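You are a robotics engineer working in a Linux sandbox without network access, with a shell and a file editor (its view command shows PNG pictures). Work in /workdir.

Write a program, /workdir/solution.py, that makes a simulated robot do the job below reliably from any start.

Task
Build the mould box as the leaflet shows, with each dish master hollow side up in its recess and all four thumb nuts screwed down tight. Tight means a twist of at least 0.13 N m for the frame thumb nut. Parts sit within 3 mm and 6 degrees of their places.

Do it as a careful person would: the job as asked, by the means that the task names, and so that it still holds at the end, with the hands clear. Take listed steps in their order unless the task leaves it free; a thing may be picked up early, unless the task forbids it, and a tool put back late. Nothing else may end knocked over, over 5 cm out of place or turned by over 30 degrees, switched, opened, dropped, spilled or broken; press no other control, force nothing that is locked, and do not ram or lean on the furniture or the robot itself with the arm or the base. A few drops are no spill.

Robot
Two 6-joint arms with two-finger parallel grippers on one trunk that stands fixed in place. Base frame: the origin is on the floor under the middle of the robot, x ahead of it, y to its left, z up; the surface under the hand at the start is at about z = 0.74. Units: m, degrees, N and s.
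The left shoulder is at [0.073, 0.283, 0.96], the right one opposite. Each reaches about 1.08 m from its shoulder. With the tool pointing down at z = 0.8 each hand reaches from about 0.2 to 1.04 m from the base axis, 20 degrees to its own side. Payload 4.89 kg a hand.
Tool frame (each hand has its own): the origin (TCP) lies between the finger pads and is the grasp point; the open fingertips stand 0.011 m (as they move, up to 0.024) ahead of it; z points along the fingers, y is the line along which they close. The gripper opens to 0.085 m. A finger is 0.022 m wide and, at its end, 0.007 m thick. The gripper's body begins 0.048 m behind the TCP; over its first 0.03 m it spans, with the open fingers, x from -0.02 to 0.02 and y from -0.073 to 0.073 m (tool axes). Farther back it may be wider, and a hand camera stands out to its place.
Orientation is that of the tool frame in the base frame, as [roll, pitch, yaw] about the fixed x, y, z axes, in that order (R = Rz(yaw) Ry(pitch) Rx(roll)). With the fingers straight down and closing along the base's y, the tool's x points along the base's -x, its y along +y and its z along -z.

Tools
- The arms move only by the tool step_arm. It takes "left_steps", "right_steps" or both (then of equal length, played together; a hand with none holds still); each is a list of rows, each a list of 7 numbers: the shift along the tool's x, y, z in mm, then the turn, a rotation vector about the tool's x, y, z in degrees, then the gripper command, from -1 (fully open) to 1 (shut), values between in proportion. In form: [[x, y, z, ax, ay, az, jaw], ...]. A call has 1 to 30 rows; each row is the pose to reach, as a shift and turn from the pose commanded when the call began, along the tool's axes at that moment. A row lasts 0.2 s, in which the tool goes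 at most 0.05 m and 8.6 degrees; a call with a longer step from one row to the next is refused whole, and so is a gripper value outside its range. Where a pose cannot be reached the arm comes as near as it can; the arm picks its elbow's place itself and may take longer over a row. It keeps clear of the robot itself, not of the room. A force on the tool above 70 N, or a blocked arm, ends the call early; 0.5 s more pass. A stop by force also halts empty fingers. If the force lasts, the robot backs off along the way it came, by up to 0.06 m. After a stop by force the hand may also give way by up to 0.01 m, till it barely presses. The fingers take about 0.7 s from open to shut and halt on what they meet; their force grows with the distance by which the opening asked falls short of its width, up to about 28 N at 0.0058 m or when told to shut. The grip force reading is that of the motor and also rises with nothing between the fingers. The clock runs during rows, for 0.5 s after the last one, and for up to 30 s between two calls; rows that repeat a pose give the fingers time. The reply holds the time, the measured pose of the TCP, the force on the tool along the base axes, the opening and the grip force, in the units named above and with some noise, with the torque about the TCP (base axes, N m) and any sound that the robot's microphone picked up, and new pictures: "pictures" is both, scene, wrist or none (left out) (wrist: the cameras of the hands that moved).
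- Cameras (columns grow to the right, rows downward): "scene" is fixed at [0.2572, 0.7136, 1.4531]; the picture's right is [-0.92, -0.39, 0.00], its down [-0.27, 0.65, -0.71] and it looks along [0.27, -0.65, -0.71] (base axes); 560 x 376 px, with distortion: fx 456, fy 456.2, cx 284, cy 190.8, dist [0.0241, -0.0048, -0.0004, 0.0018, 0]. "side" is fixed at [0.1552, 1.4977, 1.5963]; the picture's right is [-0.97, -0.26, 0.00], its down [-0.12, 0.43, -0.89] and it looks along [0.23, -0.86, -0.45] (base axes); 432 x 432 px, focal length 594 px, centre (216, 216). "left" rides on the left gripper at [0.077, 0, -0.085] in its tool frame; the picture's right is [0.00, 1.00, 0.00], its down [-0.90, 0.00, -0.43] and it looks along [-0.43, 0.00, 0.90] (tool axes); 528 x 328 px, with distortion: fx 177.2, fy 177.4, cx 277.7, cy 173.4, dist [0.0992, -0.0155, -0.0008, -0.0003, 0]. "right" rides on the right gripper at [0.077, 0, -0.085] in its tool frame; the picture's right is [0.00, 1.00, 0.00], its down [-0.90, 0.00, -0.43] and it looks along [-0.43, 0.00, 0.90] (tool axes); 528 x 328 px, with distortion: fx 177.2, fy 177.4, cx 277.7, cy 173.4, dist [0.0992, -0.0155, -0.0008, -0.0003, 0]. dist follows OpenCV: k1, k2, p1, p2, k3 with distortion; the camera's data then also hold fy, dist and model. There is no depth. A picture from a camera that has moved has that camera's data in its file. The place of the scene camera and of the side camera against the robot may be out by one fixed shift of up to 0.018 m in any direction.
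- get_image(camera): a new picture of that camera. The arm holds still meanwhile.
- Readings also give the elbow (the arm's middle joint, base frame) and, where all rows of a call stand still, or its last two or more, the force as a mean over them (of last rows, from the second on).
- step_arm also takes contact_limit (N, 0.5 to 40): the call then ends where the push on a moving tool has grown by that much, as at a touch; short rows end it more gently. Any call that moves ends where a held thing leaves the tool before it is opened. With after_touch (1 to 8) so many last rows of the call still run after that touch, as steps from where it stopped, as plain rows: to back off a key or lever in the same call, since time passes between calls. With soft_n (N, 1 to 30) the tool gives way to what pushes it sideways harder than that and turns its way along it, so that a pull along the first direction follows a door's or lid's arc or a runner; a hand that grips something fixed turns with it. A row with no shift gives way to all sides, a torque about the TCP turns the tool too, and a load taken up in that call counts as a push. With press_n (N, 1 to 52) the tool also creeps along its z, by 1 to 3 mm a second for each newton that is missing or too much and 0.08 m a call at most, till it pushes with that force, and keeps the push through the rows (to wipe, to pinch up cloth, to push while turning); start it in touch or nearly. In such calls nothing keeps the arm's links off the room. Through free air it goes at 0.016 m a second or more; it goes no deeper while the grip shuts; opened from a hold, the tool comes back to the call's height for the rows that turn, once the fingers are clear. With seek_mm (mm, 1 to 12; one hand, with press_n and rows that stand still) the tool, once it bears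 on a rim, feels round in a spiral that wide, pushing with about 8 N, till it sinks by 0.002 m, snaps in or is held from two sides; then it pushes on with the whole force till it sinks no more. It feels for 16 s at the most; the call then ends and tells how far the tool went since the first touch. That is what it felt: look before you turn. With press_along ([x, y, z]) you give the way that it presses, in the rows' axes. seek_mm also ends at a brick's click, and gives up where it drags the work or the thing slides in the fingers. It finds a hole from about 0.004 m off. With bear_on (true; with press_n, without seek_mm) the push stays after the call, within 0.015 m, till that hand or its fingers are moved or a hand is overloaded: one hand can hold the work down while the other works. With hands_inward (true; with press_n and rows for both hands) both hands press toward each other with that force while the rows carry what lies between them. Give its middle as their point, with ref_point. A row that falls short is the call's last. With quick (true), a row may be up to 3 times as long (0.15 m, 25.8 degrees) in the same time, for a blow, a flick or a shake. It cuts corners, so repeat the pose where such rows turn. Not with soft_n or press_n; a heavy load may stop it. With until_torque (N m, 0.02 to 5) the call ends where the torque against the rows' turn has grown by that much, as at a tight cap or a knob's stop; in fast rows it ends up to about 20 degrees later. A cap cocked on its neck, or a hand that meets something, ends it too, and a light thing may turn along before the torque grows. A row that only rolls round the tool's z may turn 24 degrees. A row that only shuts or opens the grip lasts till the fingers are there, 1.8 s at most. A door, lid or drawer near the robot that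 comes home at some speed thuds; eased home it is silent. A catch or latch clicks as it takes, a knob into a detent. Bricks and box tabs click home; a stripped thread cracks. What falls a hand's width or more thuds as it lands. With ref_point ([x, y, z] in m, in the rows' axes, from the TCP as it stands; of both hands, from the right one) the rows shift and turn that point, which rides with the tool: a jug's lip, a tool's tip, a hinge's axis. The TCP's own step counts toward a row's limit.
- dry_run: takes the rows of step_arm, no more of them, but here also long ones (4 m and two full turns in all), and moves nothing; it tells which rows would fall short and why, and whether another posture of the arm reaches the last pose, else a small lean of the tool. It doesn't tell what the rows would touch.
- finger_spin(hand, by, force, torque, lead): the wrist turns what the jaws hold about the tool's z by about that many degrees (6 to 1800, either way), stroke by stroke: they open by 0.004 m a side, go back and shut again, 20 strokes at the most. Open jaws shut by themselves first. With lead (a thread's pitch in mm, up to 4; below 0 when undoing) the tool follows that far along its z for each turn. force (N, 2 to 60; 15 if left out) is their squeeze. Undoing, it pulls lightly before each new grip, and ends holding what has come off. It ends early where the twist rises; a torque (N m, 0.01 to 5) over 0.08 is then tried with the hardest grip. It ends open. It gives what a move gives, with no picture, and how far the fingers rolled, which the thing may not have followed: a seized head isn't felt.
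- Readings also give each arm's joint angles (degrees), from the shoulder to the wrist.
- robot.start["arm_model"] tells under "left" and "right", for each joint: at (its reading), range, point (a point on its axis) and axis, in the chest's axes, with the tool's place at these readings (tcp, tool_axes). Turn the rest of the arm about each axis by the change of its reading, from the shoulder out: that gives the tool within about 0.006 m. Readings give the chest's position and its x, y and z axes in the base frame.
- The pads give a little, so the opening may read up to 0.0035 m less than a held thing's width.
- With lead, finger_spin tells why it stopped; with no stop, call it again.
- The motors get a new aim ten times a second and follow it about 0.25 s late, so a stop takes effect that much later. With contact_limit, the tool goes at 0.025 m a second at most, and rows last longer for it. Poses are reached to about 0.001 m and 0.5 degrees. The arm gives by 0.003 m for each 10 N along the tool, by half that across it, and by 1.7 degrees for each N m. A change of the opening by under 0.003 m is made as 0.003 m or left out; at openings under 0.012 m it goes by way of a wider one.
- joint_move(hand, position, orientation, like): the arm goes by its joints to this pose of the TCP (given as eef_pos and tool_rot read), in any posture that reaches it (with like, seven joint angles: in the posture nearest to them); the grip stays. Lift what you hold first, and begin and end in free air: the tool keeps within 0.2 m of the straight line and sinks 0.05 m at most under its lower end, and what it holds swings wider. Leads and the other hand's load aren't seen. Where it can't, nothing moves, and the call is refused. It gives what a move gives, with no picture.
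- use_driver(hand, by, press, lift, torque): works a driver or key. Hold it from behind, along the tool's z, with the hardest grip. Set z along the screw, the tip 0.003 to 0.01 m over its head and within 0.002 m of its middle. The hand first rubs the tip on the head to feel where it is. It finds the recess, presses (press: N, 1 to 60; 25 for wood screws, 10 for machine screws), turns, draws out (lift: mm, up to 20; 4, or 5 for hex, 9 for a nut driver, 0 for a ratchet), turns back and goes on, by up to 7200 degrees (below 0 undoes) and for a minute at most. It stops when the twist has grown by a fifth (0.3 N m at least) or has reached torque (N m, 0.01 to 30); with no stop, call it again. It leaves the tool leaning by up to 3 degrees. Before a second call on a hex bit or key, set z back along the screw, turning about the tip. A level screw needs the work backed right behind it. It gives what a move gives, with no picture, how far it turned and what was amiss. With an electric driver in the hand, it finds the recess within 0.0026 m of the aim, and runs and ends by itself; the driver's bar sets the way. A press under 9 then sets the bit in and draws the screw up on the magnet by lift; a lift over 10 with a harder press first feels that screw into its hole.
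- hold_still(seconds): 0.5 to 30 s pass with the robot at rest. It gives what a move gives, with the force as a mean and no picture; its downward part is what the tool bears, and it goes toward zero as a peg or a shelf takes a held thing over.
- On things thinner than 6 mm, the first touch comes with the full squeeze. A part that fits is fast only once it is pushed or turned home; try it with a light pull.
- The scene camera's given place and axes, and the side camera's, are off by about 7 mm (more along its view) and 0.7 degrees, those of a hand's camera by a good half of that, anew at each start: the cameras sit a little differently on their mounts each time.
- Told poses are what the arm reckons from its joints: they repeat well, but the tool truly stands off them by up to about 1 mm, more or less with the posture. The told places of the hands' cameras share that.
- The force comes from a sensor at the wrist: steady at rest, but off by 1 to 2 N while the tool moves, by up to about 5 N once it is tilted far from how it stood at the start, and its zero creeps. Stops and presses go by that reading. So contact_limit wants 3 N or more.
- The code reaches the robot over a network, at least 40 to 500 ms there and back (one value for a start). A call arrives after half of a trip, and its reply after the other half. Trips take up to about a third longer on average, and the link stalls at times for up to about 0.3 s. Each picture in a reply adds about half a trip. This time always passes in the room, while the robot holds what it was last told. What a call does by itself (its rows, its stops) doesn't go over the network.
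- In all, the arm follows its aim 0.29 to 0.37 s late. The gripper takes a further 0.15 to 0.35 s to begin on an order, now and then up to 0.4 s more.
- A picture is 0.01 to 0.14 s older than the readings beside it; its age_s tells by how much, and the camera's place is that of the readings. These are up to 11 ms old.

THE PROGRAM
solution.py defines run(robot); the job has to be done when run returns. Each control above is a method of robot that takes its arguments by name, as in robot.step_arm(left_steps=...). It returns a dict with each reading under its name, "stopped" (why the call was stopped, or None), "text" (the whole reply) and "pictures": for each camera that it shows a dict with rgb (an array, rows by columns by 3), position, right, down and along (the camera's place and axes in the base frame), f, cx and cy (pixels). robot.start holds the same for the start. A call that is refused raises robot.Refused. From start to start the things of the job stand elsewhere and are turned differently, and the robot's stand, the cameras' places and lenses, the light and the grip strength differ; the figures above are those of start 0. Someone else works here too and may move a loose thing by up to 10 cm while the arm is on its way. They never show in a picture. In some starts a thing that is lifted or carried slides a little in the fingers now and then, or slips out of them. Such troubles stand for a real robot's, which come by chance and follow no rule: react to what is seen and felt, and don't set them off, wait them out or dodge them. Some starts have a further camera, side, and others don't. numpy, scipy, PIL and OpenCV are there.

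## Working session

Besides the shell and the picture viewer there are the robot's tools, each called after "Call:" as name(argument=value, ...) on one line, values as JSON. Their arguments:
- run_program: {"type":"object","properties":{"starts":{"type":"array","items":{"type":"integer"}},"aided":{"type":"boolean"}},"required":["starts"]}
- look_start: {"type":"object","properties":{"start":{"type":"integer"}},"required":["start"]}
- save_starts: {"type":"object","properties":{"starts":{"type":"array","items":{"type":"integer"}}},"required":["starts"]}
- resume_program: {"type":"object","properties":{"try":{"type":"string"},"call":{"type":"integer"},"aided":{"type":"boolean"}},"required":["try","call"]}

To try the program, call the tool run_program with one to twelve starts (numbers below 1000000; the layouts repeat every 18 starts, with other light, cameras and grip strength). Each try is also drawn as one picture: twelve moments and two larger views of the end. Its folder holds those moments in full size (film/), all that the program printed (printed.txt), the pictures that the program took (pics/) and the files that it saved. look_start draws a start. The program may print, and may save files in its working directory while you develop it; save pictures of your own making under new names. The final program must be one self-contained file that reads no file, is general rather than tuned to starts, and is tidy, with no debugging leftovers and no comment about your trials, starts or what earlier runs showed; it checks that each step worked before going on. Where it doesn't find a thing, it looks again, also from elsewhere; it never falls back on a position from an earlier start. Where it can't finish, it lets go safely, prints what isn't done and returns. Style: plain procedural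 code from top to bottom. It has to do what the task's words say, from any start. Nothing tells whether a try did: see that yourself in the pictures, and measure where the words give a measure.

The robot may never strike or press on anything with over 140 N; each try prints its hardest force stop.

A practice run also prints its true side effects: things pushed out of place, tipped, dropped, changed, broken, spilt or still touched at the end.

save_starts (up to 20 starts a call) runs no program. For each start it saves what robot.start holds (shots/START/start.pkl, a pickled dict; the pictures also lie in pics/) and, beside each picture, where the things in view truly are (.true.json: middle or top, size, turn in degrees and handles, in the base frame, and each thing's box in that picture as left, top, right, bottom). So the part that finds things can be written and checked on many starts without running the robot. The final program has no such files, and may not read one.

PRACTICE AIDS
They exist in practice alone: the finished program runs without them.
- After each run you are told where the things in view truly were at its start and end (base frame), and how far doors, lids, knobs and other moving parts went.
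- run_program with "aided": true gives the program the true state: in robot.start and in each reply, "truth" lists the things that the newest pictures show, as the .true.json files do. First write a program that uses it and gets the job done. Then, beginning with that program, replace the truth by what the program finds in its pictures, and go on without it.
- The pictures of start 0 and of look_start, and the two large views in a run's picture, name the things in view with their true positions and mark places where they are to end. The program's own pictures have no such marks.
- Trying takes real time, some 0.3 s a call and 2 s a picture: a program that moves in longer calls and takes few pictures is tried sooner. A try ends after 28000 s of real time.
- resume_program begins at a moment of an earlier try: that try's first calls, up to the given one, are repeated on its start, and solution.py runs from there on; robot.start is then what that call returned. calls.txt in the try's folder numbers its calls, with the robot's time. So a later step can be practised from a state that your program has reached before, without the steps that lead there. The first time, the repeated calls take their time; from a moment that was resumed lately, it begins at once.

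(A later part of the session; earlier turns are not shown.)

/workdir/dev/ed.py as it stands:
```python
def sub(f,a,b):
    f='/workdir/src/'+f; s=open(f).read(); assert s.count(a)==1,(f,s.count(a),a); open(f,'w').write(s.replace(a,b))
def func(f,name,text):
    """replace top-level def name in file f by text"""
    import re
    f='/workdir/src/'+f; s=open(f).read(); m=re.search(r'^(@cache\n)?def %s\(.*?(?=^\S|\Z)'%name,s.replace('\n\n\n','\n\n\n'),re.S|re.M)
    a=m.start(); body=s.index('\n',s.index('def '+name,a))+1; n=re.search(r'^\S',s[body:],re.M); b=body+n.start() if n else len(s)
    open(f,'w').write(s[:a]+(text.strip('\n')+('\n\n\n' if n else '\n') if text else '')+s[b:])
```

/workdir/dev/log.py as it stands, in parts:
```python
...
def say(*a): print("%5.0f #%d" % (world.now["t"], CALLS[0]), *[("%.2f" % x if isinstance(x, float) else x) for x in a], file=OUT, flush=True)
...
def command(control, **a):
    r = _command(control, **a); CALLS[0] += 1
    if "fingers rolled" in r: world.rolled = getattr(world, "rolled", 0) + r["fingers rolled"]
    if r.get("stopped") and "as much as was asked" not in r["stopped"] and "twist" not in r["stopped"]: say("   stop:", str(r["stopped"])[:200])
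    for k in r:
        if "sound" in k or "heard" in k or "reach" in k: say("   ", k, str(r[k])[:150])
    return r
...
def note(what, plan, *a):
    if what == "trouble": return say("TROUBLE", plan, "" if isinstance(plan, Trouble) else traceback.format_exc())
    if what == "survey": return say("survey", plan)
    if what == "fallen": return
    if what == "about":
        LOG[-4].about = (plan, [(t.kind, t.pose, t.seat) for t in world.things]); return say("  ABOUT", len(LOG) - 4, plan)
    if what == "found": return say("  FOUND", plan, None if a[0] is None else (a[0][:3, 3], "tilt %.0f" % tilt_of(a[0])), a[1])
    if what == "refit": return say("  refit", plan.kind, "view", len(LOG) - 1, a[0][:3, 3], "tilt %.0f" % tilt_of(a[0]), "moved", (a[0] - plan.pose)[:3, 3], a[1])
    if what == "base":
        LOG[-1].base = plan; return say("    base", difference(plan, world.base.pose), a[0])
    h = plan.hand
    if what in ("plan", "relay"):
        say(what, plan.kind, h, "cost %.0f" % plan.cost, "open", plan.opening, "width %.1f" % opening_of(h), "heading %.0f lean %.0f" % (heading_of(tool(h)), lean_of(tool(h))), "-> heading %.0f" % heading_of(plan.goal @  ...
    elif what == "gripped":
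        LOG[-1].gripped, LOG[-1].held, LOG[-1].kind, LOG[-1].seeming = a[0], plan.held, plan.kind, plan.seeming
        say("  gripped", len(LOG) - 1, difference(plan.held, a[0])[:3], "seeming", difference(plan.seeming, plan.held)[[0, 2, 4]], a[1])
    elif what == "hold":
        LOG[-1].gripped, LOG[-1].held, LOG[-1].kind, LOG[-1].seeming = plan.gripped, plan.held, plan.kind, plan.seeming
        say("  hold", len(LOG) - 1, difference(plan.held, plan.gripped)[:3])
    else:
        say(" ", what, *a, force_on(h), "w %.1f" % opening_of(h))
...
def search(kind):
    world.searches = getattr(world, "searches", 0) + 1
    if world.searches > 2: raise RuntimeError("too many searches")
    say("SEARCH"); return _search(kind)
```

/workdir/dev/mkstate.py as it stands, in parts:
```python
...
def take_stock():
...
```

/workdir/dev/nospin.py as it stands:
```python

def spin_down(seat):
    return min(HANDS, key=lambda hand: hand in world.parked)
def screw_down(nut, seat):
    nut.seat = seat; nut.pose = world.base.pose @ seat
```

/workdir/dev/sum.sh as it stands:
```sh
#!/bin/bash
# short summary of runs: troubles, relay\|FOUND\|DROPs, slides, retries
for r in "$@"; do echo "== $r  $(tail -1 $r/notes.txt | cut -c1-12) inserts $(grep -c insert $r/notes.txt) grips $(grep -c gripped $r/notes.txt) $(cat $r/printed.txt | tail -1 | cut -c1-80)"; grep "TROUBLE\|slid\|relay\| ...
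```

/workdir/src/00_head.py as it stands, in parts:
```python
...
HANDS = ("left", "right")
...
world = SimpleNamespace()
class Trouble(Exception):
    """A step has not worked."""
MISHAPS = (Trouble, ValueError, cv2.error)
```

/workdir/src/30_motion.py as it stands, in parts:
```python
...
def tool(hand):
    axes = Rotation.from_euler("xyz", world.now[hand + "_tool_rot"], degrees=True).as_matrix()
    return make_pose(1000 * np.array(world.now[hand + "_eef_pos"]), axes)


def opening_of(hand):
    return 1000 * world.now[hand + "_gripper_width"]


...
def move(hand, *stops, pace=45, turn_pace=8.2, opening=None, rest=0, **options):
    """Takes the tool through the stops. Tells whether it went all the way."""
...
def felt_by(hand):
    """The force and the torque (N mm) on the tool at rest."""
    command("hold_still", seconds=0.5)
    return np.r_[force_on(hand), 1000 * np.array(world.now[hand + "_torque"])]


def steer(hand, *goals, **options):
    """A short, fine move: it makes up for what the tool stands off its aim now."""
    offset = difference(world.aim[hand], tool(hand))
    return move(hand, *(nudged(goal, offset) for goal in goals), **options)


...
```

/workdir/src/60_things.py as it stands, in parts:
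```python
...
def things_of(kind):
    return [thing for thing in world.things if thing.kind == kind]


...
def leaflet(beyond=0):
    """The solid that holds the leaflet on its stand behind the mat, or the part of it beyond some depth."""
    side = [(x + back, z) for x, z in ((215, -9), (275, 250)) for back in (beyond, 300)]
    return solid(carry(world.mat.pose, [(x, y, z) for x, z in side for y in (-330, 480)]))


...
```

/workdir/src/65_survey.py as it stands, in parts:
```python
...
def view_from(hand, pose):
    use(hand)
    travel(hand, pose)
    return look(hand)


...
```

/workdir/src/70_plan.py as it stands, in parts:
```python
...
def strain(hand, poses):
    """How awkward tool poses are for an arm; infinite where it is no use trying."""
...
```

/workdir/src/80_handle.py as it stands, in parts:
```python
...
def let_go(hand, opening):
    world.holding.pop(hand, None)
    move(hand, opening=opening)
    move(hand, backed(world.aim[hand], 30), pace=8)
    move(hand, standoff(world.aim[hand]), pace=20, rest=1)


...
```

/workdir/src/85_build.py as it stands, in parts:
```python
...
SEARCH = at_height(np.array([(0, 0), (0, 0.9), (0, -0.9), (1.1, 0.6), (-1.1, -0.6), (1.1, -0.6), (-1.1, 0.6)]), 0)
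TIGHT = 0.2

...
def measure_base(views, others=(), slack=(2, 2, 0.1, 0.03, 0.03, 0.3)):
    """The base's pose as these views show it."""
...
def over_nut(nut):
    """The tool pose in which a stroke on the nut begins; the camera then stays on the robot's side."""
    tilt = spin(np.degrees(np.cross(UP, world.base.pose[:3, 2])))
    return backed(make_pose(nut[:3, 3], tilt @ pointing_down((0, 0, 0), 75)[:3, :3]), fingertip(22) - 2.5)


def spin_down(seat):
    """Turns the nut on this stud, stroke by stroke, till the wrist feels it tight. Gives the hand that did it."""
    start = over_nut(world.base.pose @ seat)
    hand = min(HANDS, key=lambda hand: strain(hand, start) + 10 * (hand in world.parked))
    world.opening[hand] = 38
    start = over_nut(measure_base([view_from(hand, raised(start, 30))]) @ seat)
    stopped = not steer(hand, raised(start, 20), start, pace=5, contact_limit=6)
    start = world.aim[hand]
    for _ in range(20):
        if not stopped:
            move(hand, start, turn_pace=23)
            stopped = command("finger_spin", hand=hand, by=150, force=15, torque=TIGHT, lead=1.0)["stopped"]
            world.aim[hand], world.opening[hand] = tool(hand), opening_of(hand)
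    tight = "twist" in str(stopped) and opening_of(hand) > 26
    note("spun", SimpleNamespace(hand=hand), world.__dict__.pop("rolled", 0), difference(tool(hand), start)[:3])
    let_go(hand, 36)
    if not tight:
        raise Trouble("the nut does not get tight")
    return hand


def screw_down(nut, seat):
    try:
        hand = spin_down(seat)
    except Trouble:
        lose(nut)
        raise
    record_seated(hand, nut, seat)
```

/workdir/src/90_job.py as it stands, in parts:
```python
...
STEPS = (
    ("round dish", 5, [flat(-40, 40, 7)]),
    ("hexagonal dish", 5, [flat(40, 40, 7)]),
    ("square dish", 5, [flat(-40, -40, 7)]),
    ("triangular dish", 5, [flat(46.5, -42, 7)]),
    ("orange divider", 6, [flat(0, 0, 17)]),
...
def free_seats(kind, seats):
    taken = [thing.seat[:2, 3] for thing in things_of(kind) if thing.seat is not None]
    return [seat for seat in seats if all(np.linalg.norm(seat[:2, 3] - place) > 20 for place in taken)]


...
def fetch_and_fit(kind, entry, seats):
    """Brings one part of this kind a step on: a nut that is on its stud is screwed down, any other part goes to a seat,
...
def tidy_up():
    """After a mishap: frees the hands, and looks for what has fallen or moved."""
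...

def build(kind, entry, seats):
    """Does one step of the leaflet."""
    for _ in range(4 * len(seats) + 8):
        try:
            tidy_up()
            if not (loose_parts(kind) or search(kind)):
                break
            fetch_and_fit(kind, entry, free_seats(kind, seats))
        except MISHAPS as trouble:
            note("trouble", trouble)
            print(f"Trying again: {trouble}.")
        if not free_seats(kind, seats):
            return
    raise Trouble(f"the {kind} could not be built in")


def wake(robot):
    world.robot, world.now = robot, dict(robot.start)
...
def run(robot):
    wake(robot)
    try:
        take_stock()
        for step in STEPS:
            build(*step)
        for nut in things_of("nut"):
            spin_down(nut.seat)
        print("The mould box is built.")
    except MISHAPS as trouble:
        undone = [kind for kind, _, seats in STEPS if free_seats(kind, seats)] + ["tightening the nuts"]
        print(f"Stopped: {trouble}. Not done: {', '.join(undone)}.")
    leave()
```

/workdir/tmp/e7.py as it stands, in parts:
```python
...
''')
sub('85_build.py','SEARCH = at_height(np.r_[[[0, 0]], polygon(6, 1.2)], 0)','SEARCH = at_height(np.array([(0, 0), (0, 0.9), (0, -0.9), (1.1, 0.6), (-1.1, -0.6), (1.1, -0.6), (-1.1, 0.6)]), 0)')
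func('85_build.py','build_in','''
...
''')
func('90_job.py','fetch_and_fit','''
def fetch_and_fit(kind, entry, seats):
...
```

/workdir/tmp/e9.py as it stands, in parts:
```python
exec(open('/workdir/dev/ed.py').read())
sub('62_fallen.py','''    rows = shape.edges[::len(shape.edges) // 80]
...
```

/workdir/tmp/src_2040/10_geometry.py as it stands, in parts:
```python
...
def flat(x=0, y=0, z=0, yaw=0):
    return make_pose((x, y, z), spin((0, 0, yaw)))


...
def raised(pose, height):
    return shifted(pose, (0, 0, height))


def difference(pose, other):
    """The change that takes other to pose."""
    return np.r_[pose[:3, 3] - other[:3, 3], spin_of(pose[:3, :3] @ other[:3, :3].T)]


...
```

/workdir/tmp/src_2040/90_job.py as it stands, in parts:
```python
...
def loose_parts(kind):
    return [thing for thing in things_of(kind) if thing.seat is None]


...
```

```bash
cd /workdir; ls runs/026_start21 runs/026_start21/film | head -40 | tr '\n' ' '; N=30 dev/sum.sh runs/026_start*; grep -h spun runs/026_start*/notes.txt | awk '{printf "%s ", $4}'; echo; grep -h "touch\|pull" runs/026_start*/notes.txt | awk '{printf "%s %s, ", $3, $4}'; echo; grep -h survey runs/02[456]_start*/notes.txt | cut -c1-80
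```

```text
runs/026_start21: calls.txt film film.png log.pkl notes.txt pics printed.txt solution.py states.pkl  runs/026_start21/film: 00_0s.png 01_55s.png 02_121s.png 03_194s.png 04_310s.png 05_430s.png 06_659s.png 07_857s.png 08_1074s.png 09_1334s.png 10_1573s.png 11_1862s.png == runs/026_start21   1853 #856   inserts 25 grips 20 The mould box is built.
 1525 #752 relay nut left cost 108 open 38 width 21.1 heading 86 lean 45 -> heading -0 [491.   53.  759.1]
== runs/026_start25   1939 #867   inserts 25 grips 19 The mould box is built.
== runs/026_start28   1773 #847   inserts 29 grips 19 The mould box is built.
== runs/026_start29   1991 #909   inserts 27 grips 20 The mould box is built.
  231 #127 TROUBLE the fingers met something on the way to the square dish 
  242 #134 TROUBLE the square dish is not where it was 
  645 #381 relay post right cost 128 open 42 width 26.0 heading -22 lean 45 -> heading -0 [ 498.4 -120.5  775.2]
1879.00 1880.00 1880.00 1885.00 0.00 1.00 0.00 0.00 1950.00 1966.00 2101.00 1958.00 0.00 16.00 301.00 8.00 1879.00 1879.00 1879.00 1879.00 0.00 0.00 1.00 0.00 1881.00 1882.00 1882.00 1881.00 1.00 0.00 1.00 1.00 
touch 6.43, pull 3.30, touch 6.29, pull 3.90, touch 6.36, pull 6.00, touch 6.38, pull 2.50, touch 5.39, pull 4.20, touch 5.66, pull 5.90, touch 5.95, pull 4.10, touch 5.77, pull 2.50, touch 6.45, pull 4.30, touch 6.92, pull 5.80, touch 6.11, pull 4.00, touch 6.92, pull 6.50, touch 7.01, pull 4.00, touch 6.62, pull 4.20, touch 6.13, pull 3.50, touch 5.82, pull 5.60, 
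   76 #51 survey [-0.4  0.1  0.6 -0.1  0.1 -0.3]
   77 #51 survey [-0.2 -0.5 -0.1  0.  -0.1 -0.2]
   80 #51 survey [ 0.1 -0.3 -0.3  0.1  0.1  0. ]
  100 #51 survey [ 0.  -0.1 -0.1 -0.  -0.2  0. ]
   77 #51 survey [-0.5 -0.  -0.8  0.1  0.  -0.3]
   79 #51 survey [ 0.2  0.3  0.2 -0.  -0.  -0.1]
   83 #51 survey [ 0.3  0.3  0.1 -0.1  0.   0.2]
   81 #51 survey [-0.5  0.4 -0.2 -0.  -0.1 -0.4]
   79 #51 survey [ 0.3 -0.4 -0.3 -0.1 -0.1  0.2]
   86 #51 survey [ 0.2  0.2  0.5 -0.3  0.2  0.8]
```

```bash
cd /workdir
awk '$1>=1380' runs/026_start25/notes.txt | grep -v "hold\|refit" | cut -c1-150; sed -n '770,871p' runs/026_start25/calls.txt | cut -c1-110 | tail -48
```

```text
 1384 #724   pull 4.10 5.65 [-2.9  2.9 -3.1] w 21.3
 1389 #728 STEP nut
 1394 #730     base [ 1.1  1.2  0.4  0.  -0.   0.2] 0.76
 1577 #761   spun 2101.00 [-0.  -0.3  0.1] [-0.2  0.9  1.8] w 32.7
 1587 #768     base [ 0.6  0.7  1.  -0.3 -0.1  0.2] 0.79
 1587 #768   seated 0.73 0.77 [-0.3 -0.4  1.5 -0.1 -0.1 -0.1] [-0.4  0.6  1.7] w 84.8
 1587 #768   placed [-0.2  0.5  0.  -0.  -0.  -0.1] 0.73 [-0.4  0.6  1.7] w 84.8
 1587 #768 STEP nut
 1608 #781   gripped 159 [-0.3  0.1 -0. ] seeming [ 0.4 -0.7 -1.8] 0.77
 1609 #782 plan nut left cost 10 open 38 width 21.6 heading 3 lean 0 -> heading -5 [ 441.  -170.1  835. ]
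 1615 #784     base [-0.6  1.   0.2  0.   0.  -0. ] 0.74
 1618 #786     base [-1.1  0.8  0.2  0.   0.  -0.2] 0.76
 1622 #788   touch 5.77 [-0.5 -1.3 -0.8] w 21.3
 1627 #791   pull 2.50 5.47 [-2.6 -3.2 -4.2] w 21.3
 1633 #795 STEP nut
 1638 #797     base [-0.9  1.   0.2 -0.  -0.  -0.3] 0.77
 1800 #826   spun 1958.00 [-0.6 -0.4  0.1] [ 0.2 -1.6 -2.1] w 32.7
 1812 #833     base [-1.   0.8  0.9  0.2 -0.  -0.4] 0.77
 1812 #833   seated 0.70 0.71 [-0.2  0.1  1.   0.5 -0.3 -0. ] [-1.  -1.1 -1.1] w 84.8
 1812 #833   placed [-0.  -0.1  0.   0.   0.   0. ] 0.70 [-1.  -1.1 -1.1] w 84.8
 1820 #836     base [-1.4  0.1  0.2 -0.   0.   0.6] 0.75
 1836 #839   spun 0.00 [-0.3 -0.3  0.7] [-0.2  0.7  1.9] w 32.7
 1842 #844     base [-0.1 -0.4  0.3  0.   0.   0.1] 0.71
 1860 #847   spun 16.00 [-0.6 -0.2 -0.1] [0.1 0.2 1.9] w 33.5
 1866 #852     base [ 1.   0.8  0.4 -0.  -0.   0.2] 0.76
 1916 #859   spun 301.00 [-1.1  0.3 -0.4] [-0.1  0.7  1.6] w 32.7
 1922 #864     base [-0.2  1.1  0.1 -0.  -0.   0.1] 0.74
 1939 #867   spun 8.00 [-0.   0.3 -0.1] [-0.4  1.   2. ] w 33.5
824 1785.9 s finger_spin
825 1788.1 s step_arm
826 1800.5 s finger_spin
827 1802.2 s step_arm
828 1803.8 s step_arm
829 1805.2 s step_arm
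830 1807.0 s step_arm
831 1807.2 s get_image
832 1811.5 s step_arm
833 1811.7 s get_image
834 1816.7 s step_arm
835 1819.7 s step_arm
836 1819.8 s get_image
837 1822.5 s step_arm
838 1823.5 s step_arm
839 1835.7 s finger_spin
840 1837.4 s step_arm
841 1839.0 s step_arm
842 1840.6 s step_arm
843 1842.5 s step_arm
844 1842.6 s get_image
845 1845.0 s step_arm
846 1846.0 s step_arm
847 1859.7 s finger_spin
848 1861.4 s step_arm
849 1863.0 s step_arm
850 1864.4 s step_arm
851 1866.2 s step_arm
852 1866.4 s get_image
853 1869.1 s step_arm
854 1870.1 s step_arm
855 1880.4 s finger_spin
856 1882.6 s step_arm
857 1901.0 s finger_spin
858 1903.2 s step_arm
859 1915.8 s finger_spin
860 1917.5 s step_arm
861 1919.1 s step_arm
862 1920.7 s step_arm
863 1922.5 s step_arm
864 1922.7 s get_image
865 1925.5 s step_arm
866 1926.5 s step_arm
867 1938.9 s finger_spin
868 1940.6 s step_arm
869 1942.2 s step_arm
870 1943.8 s step_arm
871 1946.7 s step_arm
```

```bash
cd /workdir && for r in runs/024_start{9,12,13} runs/026_start*; do echo -n "$r "; grep -A2 spun $r/notes.txt | grep seated | sed 's/.*\[\(.*\)\] \[.*/\1/' | awk '{printf "%s ", $3}'; echo; done; python3 - <<'E'
import pickle,glob
for r in ('026_start25','026_start28'):
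    print(sorted(glob.glob('/workdir/runs/'+r+'/pics/*.png'))[-12:])
E
grep -n "spun" runs/026_start25/notes.txt; awk '$3=="finger_spin"||$4=="finger_spin"{printf "%.0f ", $2-p} {p=$2}' runs/026_start25/calls.txt; echo;  awk '$3=="finger_spin"||$4=="finger_spin"{printf "%.0f ", $2-p} {p=$2}' runs/026_start28/calls.txt
```

```text
runs/024_start9 0.2 1. -0.5 0.6 
runs/024_start12 0.1 1.1 0.9 2. 
runs/024_start13 0.8 0.1 0.3 0.5 
runs/026_start21 0.9 0.5 0.7 -0.2 
runs/026_start25 0.9 1.1 1.5 1. 
runs/026_start28 0.1 0.7 0.9 1.5 
runs/026_start29 1.3 0.9 -0.2 1.2 
['/workdir/runs/026_start25/pics/833_left.png', '/workdir/runs/026_start25/pics/835_left.png', '/workdir/runs/026_start25/pics/841_left.png', '/workdir/runs/026_start25/pics/844_left.png', '/workdir/runs/026_start25/pics/846_left.png', '/workdir/runs/026_start25/pics/857_left.png', '/workdir/runs/026_start25/pics/893_left.png', '/workdir/runs/026_start25/pics/895_left.png', '/workdir/runs/026_start25/pics/898_right.png', '/workdir/runs/026_start25/pics/907_right.png', '/workdir/runs/026_start25/pics/915_right.png', '/workdir/runs/026_start25/pics/927_right.png']
['/workdir/runs/026_start28/pics/820_left.png', '/workdir/runs/026_start28/pics/822_left.png', '/workdir/runs/026_start28/pics/828_left.png', '/workdir/runs/026_start28/pics/831_left.png', '/workdir/runs/026_start28/pics/833_left.png', '/workdir/runs/026_start28/pics/844_left.png', '/workdir/runs/026_start28/pics/878_left.png', '/workdir/runs/026_start28/pics/880_left.png', '/workdir/runs/026_start28/pics/882_left.png', '/workdir/runs/026_start28/pics/890_left.png', '/workdir/runs/026_start28/pics/899_left.png', '/workdir/runs/026_start28/pics/907_left.png']
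206: 1091 #621   spun 1950.00 [-0.7 -0.2 -0.3] [-0.2  0.1  1.4] w 32.7
222: 1313 #685   spun 1966.00 [ 0.1 -0.1  0.1] [0.  0.5 1. ] w 33.5
240: 1577 #761   spun 2101.00 [-0.  -0.3  0.1] [-0.2  0.9  1.8] w 32.7
256: 1800 #826   spun 1958.00 [-0.6 -0.4  0.1] [ 0.2 -1.6 -2.1] w 32.7
261: 1836 #839   spun 0.00 [-0.3 -0.3  0.7] [-0.2  0.7  1.9] w 32.7
263: 1860 #847   spun 16.00 [-0.6 -0.2 -0.1] [0.1 0.2 1.9] w 33.5
265: 1916 #859   spun 301.00 [-1.1  0.3 -0.4] [-0.1  0.7  1.6] w 32.7
267: 1939 #867   spun 8.00 [-0.   0.3 -0.1] [-0.4  1.   2. ] w 33.5
9 9 9 9 9 9 9 9 9 9 9 9 9 12 9 9 9 9 9 9 9 9 9 9 9 9 10 13 9 9 9 9 9 9 9 9 9 9 9 9 10 19 12 9 9 9 9 9 9 9 9 9 9 9 9 9 12 12 14 10 18 13 12 
9 9 9 9 9 9 9 9 9 9 9 9 15 9 9 9 9 9 9 9 9 9 9 9 9 16 9 9 9 9 9 9 9 9 9 9 9 9 16 9 9 9 9 9 9 9 9 9 9 9 9 16 13 13 13 12 
```

```bash
cd /workdir && python3 - <<'E'
exec(open('dev/ed.py').read())
func('90_job.py','build','''
def build(kind, entry, seats):
    """Does one step of the leaflet."""
    for _ in range(4 * len(seats) + 8):
        if not free_seats(kind, seats):
            return
        try:
            tidy_up()
            if not (loose_parts(kind) or search(kind)):
                break
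            fetch_and_fit(kind, entry, free_seats(kind, seats))
        except MISHAPS as trouble:
            note("trouble", trouble)
            print(f"Trying again: {trouble}.")
    if free_seats(kind, seats):
        raise Trouble(f"the {kind} could not be built in")
''')
sub('85_build.py','force=15, torque=TIGHT','force=28, torque=TIGHT')
E
python3 dev/mkstate.py runs/026_start25 795; cat > dev/twist.py <<'E'

def run(robot):
    wake(robot); take_stock()
    _c = command
    try:
        build(*STEPS[-1])
        for n, nut in enumerate(things_of("nut")[::-1][:3]):
            start = over_nut(world.base.pose @ nut.seat)
            hand = min(HANDS, key=lambda hand: strain(hand, start) + 10 * (hand in world.parked))
            world.opening[hand] = 38
            start = over_nut(measure_base([view_from(hand, raised(start, 30))]) @ nut.seat) @ flat(yaw=40)
            steer(hand, raised(start, 20), start, pace=5, contact_limit=6)
            say("rest", [float(felt_by(hand)[5]) for _ in range(5)])
            move(hand, opening=0); start = world.aim[hand]; z0 = felt_by(hand)[5]
            say("grip force", world.now[hand + "_gripper_force"], z0)
            for sign in ((1, -1) if n != 1 else (-1,)):
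                start = world.aim[hand]; row = []
                for a in (0.5, 1, 1.5, 2, 3, 4, 6, 9, 12, 16, 20, 25, 30, 40):
                    move(hand, start @ flat(yaw=sign * a)); row.append((a, round(float(felt_by(hand)[5] - z0))))
                say(hand, n, sign, row)
                move(hand, opening=36); move(hand, opening=0); z0 = felt_by(hand)[5]
            move(hand, opening=36)
            for tq in (0.14, 0.17, 0.2, 0.25):
                r = command("finger_spin", hand=hand, by=60, force=28, torque=tq, lead=1.0); world.aim[hand], world.opening[hand] = tool(hand), opening_of(hand)
                say("  spin", tq, r["fingers rolled"], r["stopped"])
                move(hand, start, turn_pace=23)
            let_go(hand, 36)
        say(r["text"])
    except Exception: say(traceback.format_exc())
E
dev/build.sh dev/log.py tmp/state.py dev/twist.py
```

```text
(no output)
```

Call:
resume_program(try="026_start25", call=795)

```text
start 25: the program ran to its end; ended at 2209 s after 259 calls; force stops 0; side effects: none; picture: runs/027_start25/film.png
truly, at the start (base frame, m): mould box base middle [0.532, -0.093, 0.792], turned -95.0 degrees; round dish master middle [0.387, 0.253, 0.761], turned 78.0 degrees; hexagonal dish master middle [0.321, 0.033, 0.761], turned 125.0 degrees; square dish master middle [0.353, 0.335, 0.759], turned -172.0 degrees; triangular dish master middle [0.333, 0.121, 0.761], turned -97.0 degrees; orange divider middle [0.324, -0.359, 0.773], turned -95.0 degrees; teal divider middle [0.376, -0.364, 0.773], turned -95.0 degrees; grooved corner post middle [0.403, 0.029, 0.776], turned 102.0 degrees; grooved corner post middle [0.337, -0.135, 0.776], turned -51.0 degrees; grooved corner post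 middle [0.514, -0.252, 0.776], turned 124.0 degrees; grooved corner post middle [0.303, -0.187, 0.776], turned 98.0 degrees; wall panel middle [0.428, -0.369, 0.775], turned -95.0 degrees; wall panel middle [0.479, -0.374, 0.775], turned -95.0 degrees; wall panel middle [0.531, -0.379, 0.775], turned -95.0 degrees; wall panel middle [0.583, -0.384, 0.775], turned -95.0 degrees; top frame middle [0.565, 0.176, 0.765], turned -95.0 degrees
truly, at the end (base frame, m): mould box base middle [0.531, -0.092, 0.792], turned -95.0 degrees; round dish master middle [0.574, -0.056, 0.778], turned 89.0 degrees; hexagonal dish master middle [0.567, -0.136, 0.778], turned 145.0 degrees; square dish master middle [0.495, -0.049, 0.778], turned 175.0 degrees; triangular dish master middle [0.485, -0.127, 0.778], turned -96.0 degrees; orange divider middle [0.531, -0.092, 0.788], turned 85.0 degrees; teal divider middle [0.531, -0.092, 0.788], turned -5.0 degrees; grooved corner post middle [0.454, 0.0, 0.794], turned 85.0 degrees; grooved corner post middle [0.623, -0.015, 0.794], turned -96.0 degrees; grooved corner post middle [0.439, -0.169, 0.794], turned 85.0 degrees; grooved corner post middle [0.608, -0.184, 0.794], turned 85.0 degrees; wall panel middle [0.524, -0.176, 0.796], turned 175.0 degrees; wall panel middle [0.539, -0.008, 0.796], turned 175.0 degrees; wall panel middle [0.447, -0.085, 0.796], turned -95.0 degrees; wall panel middle [0.615, -0.1, 0.796], turned -95.0 degrees; top frame middle [0.531, -0.092, 0.825], turned -95.0 degrees
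```

```bash
cd /workdir; grep -v " base " runs/027_start25/notes.txt | cut -c1-260
```

```text
 1633 #795 STEP nut
 1802 #826   spun 1958.00 [-0.6  0.1  0.3] [-0.4 -1.  -1.1] w 32.7
 1813 #833   seated 0.73 0.74 [-0.2  0.   0.8  0.3 -0.   0. ] [-1.  -1.1 -0.8] w 84.8
 1813 #833   placed [ 0.1 -0.2  0.  -0.  -0.   0. ] 0.73 [-1.  -1.1 -0.8] w 84.8
 1828 #841 rest [30.0, 20.0, 30.0, 30.0, 30.0]
 1830 #843 grip force 21.80 60.00
 1861 #871 left 0 1 [(0.5, 60), (1, 60), (1.5, 60), (2, 60), (3, 70), (4, 50), (6, 50), (9, 50), (12, 50), (16, 10), (20, -10), (25, -90), (30, 40), (40, 50)]
 1895 #902 left 0 -1 [(0.5, -50), (1, -50), (1.5, -70), (2, -60), (3, -50), (4, -40), (6, -20), (9, -80), (12, -110), (16, -110), (20, -70), (25, -80), (30, -80), (40, -60)]
 1914 #907   spin 0.14 8.00 the twist at the wrist rose to the torque asked for
 1928 #909   spin 0.17 1.00 the twist at the wrist rose to the torque asked for
 1943 #911   spin 0.20 8.00 the twist at the wrist rose to the torque asked for
 1952 #913   spin 0.25 60.00 None
 1970 #925 rest [20.0, 20.0, 20.0, 20.0, 20.0]
 1972 #927 grip force 21.70 30.00
 2003 #955 left 1 -1 [(0.5, 20), (1, -40), (1.5, -30), (2, -40), (3, -60), (4, -50), (6, -10), (9, -20), (12, -60), (16, -80), (20, -50), (25, -50), (30, -40), (40, -30)]
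 2022 #960   spin 0.14 8.00 the twist at the wrist rose to the torque asked for
 2036 #962   spin 0.17 8.00 the twist at the wrist rose to the torque asked for
 2051 #964   spin 0.20 16.00 the twist at the wrist rose to the torque asked for
 2060 #966   spin 0.25 60.00 None
 2077 #978 rest [10.0, 10.0, 10.0, 10.0, 0.0]
 2080 #980 grip force 22.00 -30.00
 2110 #1008 left 2 1 [(0.5, 50), (1, 60), (1.5, 60), (2, 80), (3, 90), (4, 110), (6, 140), (9, 160), (12, 120), (16, 120), (20, 80), (25, 70), (30, 50), (40, 160)]
 2145 #1039 left 2 -1 [(0.5, -60), (1, -20), (1.5, -80), (2, -90), (3, -60), (4, -80), (6, -90), (9, -120), (12, -120), (16, -100), (20, -80), (25, -100), (30, -90), (40, -80)]
 2163 #1044   spin 0.14 18.00 the twist at the wrist rose to the torque asked for
 2178 #1046   spin 0.17 16.00 the twist at the wrist rose to the torque asked for
 2193 #1048   spin 0.20 20.00 the twist at the wrist rose to the torque asked for
 2203 #1050   spin 0.25 60.00 None
 2209 #1054 t: 2202.7
left_eef_pos: [0.6235, -0.0151, 0.8565]
left_tool_rot: [-179.9, 0.0, 114.8]
left_ft_force: [-0.5, -1.2, -0.8]
left_mean force: [-0.47, -1.34, -0.81]
left_torque: [0.22, -0.06, 0.0]
left_gripper_width: 0.0327
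left_gripper_force: 0.0
left_joint angles: [26.8, 37.8, 0.0, 82.3, 120.1, 89.9, -38.4]
left_elbow: [0.2899, 0.2959, 1.2959]
right_eef_pos: [0.3996, -0.4298, 1.06]
right_tool_rot: [180.0, 0.1, 179.8]
right_ft_force: [-0.6, 1.2, 1.8]
right_mean force: [-0.62, 1.03, 1.9]
right_torque: [-0.16, -0.09, -0.01]
right_gripper_width: 0.0848
right_gripper_force: 0.0
right_joint angles: [-24.9, -24.7, 0.0, 121.2, 96.6, 90.0, -24.8]
right_elbow: [-0.0979, -0.3391, 1.3461]
chest position: [0.0001, -0.0001, 0.96]
chest axes: [[1.0, 0.0, 0.0], [0.0, 1.0, 0.0], [0.0, 0.0, 1.0]]
fingers rolled: 60.0
strokes: 1
```

```bash
cd /workdir && python3 - <<'E'
exec(open('dev/ed.py').read())
func('85_build.py','spin_down','''
def spin_down(seat, strokes):
    """Turns the nut on this stud, which has about so many strokes to go, till the wrist feels it tight.
    Where the fingers slip before that, less of a margin will do. Gives the hand that did it."""
    start = over_nut(world.base.pose @ seat)
    hand = min(HANDS, key=lambda hand: strain(hand, start) + 10 * (hand in world.parked))
    world.opening[hand] = 38
    start = over_nut(measure_base([view_from(hand, raised(start, 30))]) @ seat)
    stopped = not steer(hand, raised(start, 20), start, pace=5, contact_limit=6)
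    start = world.aim[hand]
    for margin in [0.07] * (strokes + 4) + [0.04] * 4 + [0.02] * 4:
        if not stopped:
            move(hand, start, turn_pace=23)
            stopped = command("finger_spin", hand=hand, by=150, force=28, torque=TIGHT + margin, lead=1.0)["stopped"]
            world.aim[hand], world.opening[hand] = tool(hand), opening_of(hand)
    tight = "twist" in str(stopped) and opening_of(hand) > 26
    note("spun", SimpleNamespace(hand=hand), world.__dict__.pop("rolled", 0), difference(tool(hand), start)[:3])
    let_go(hand, 36)
    if not tight:
        raise Trouble("the nut does not get tight")
    return hand
''')
sub('85_build.py','TIGHT = 0.2','TIGHT = 0.13')
sub('85_build.py','hand = spin_down(seat)','hand = spin_down(seat, 13)')
sub('90_job.py','spin_down(nut.seat)','spin_down(nut.seat, 0)')
s=open('dev/nospin.py').read().replace('def spin_down(seat):','def spin_down(seat, strokes):'); open('dev/nospin.py','w').write(s)
s=open('dev/log.py').read().replace('''"width %.1f" % opening_of(h),''','''"width %.1f grip %.0f" % (opening_of(h), world.now[h + "_gripper_force"]),'''); open('dev/log.py','w').write(s)
E
dev/build.sh dev/log.py
```

```text
(no output)
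```

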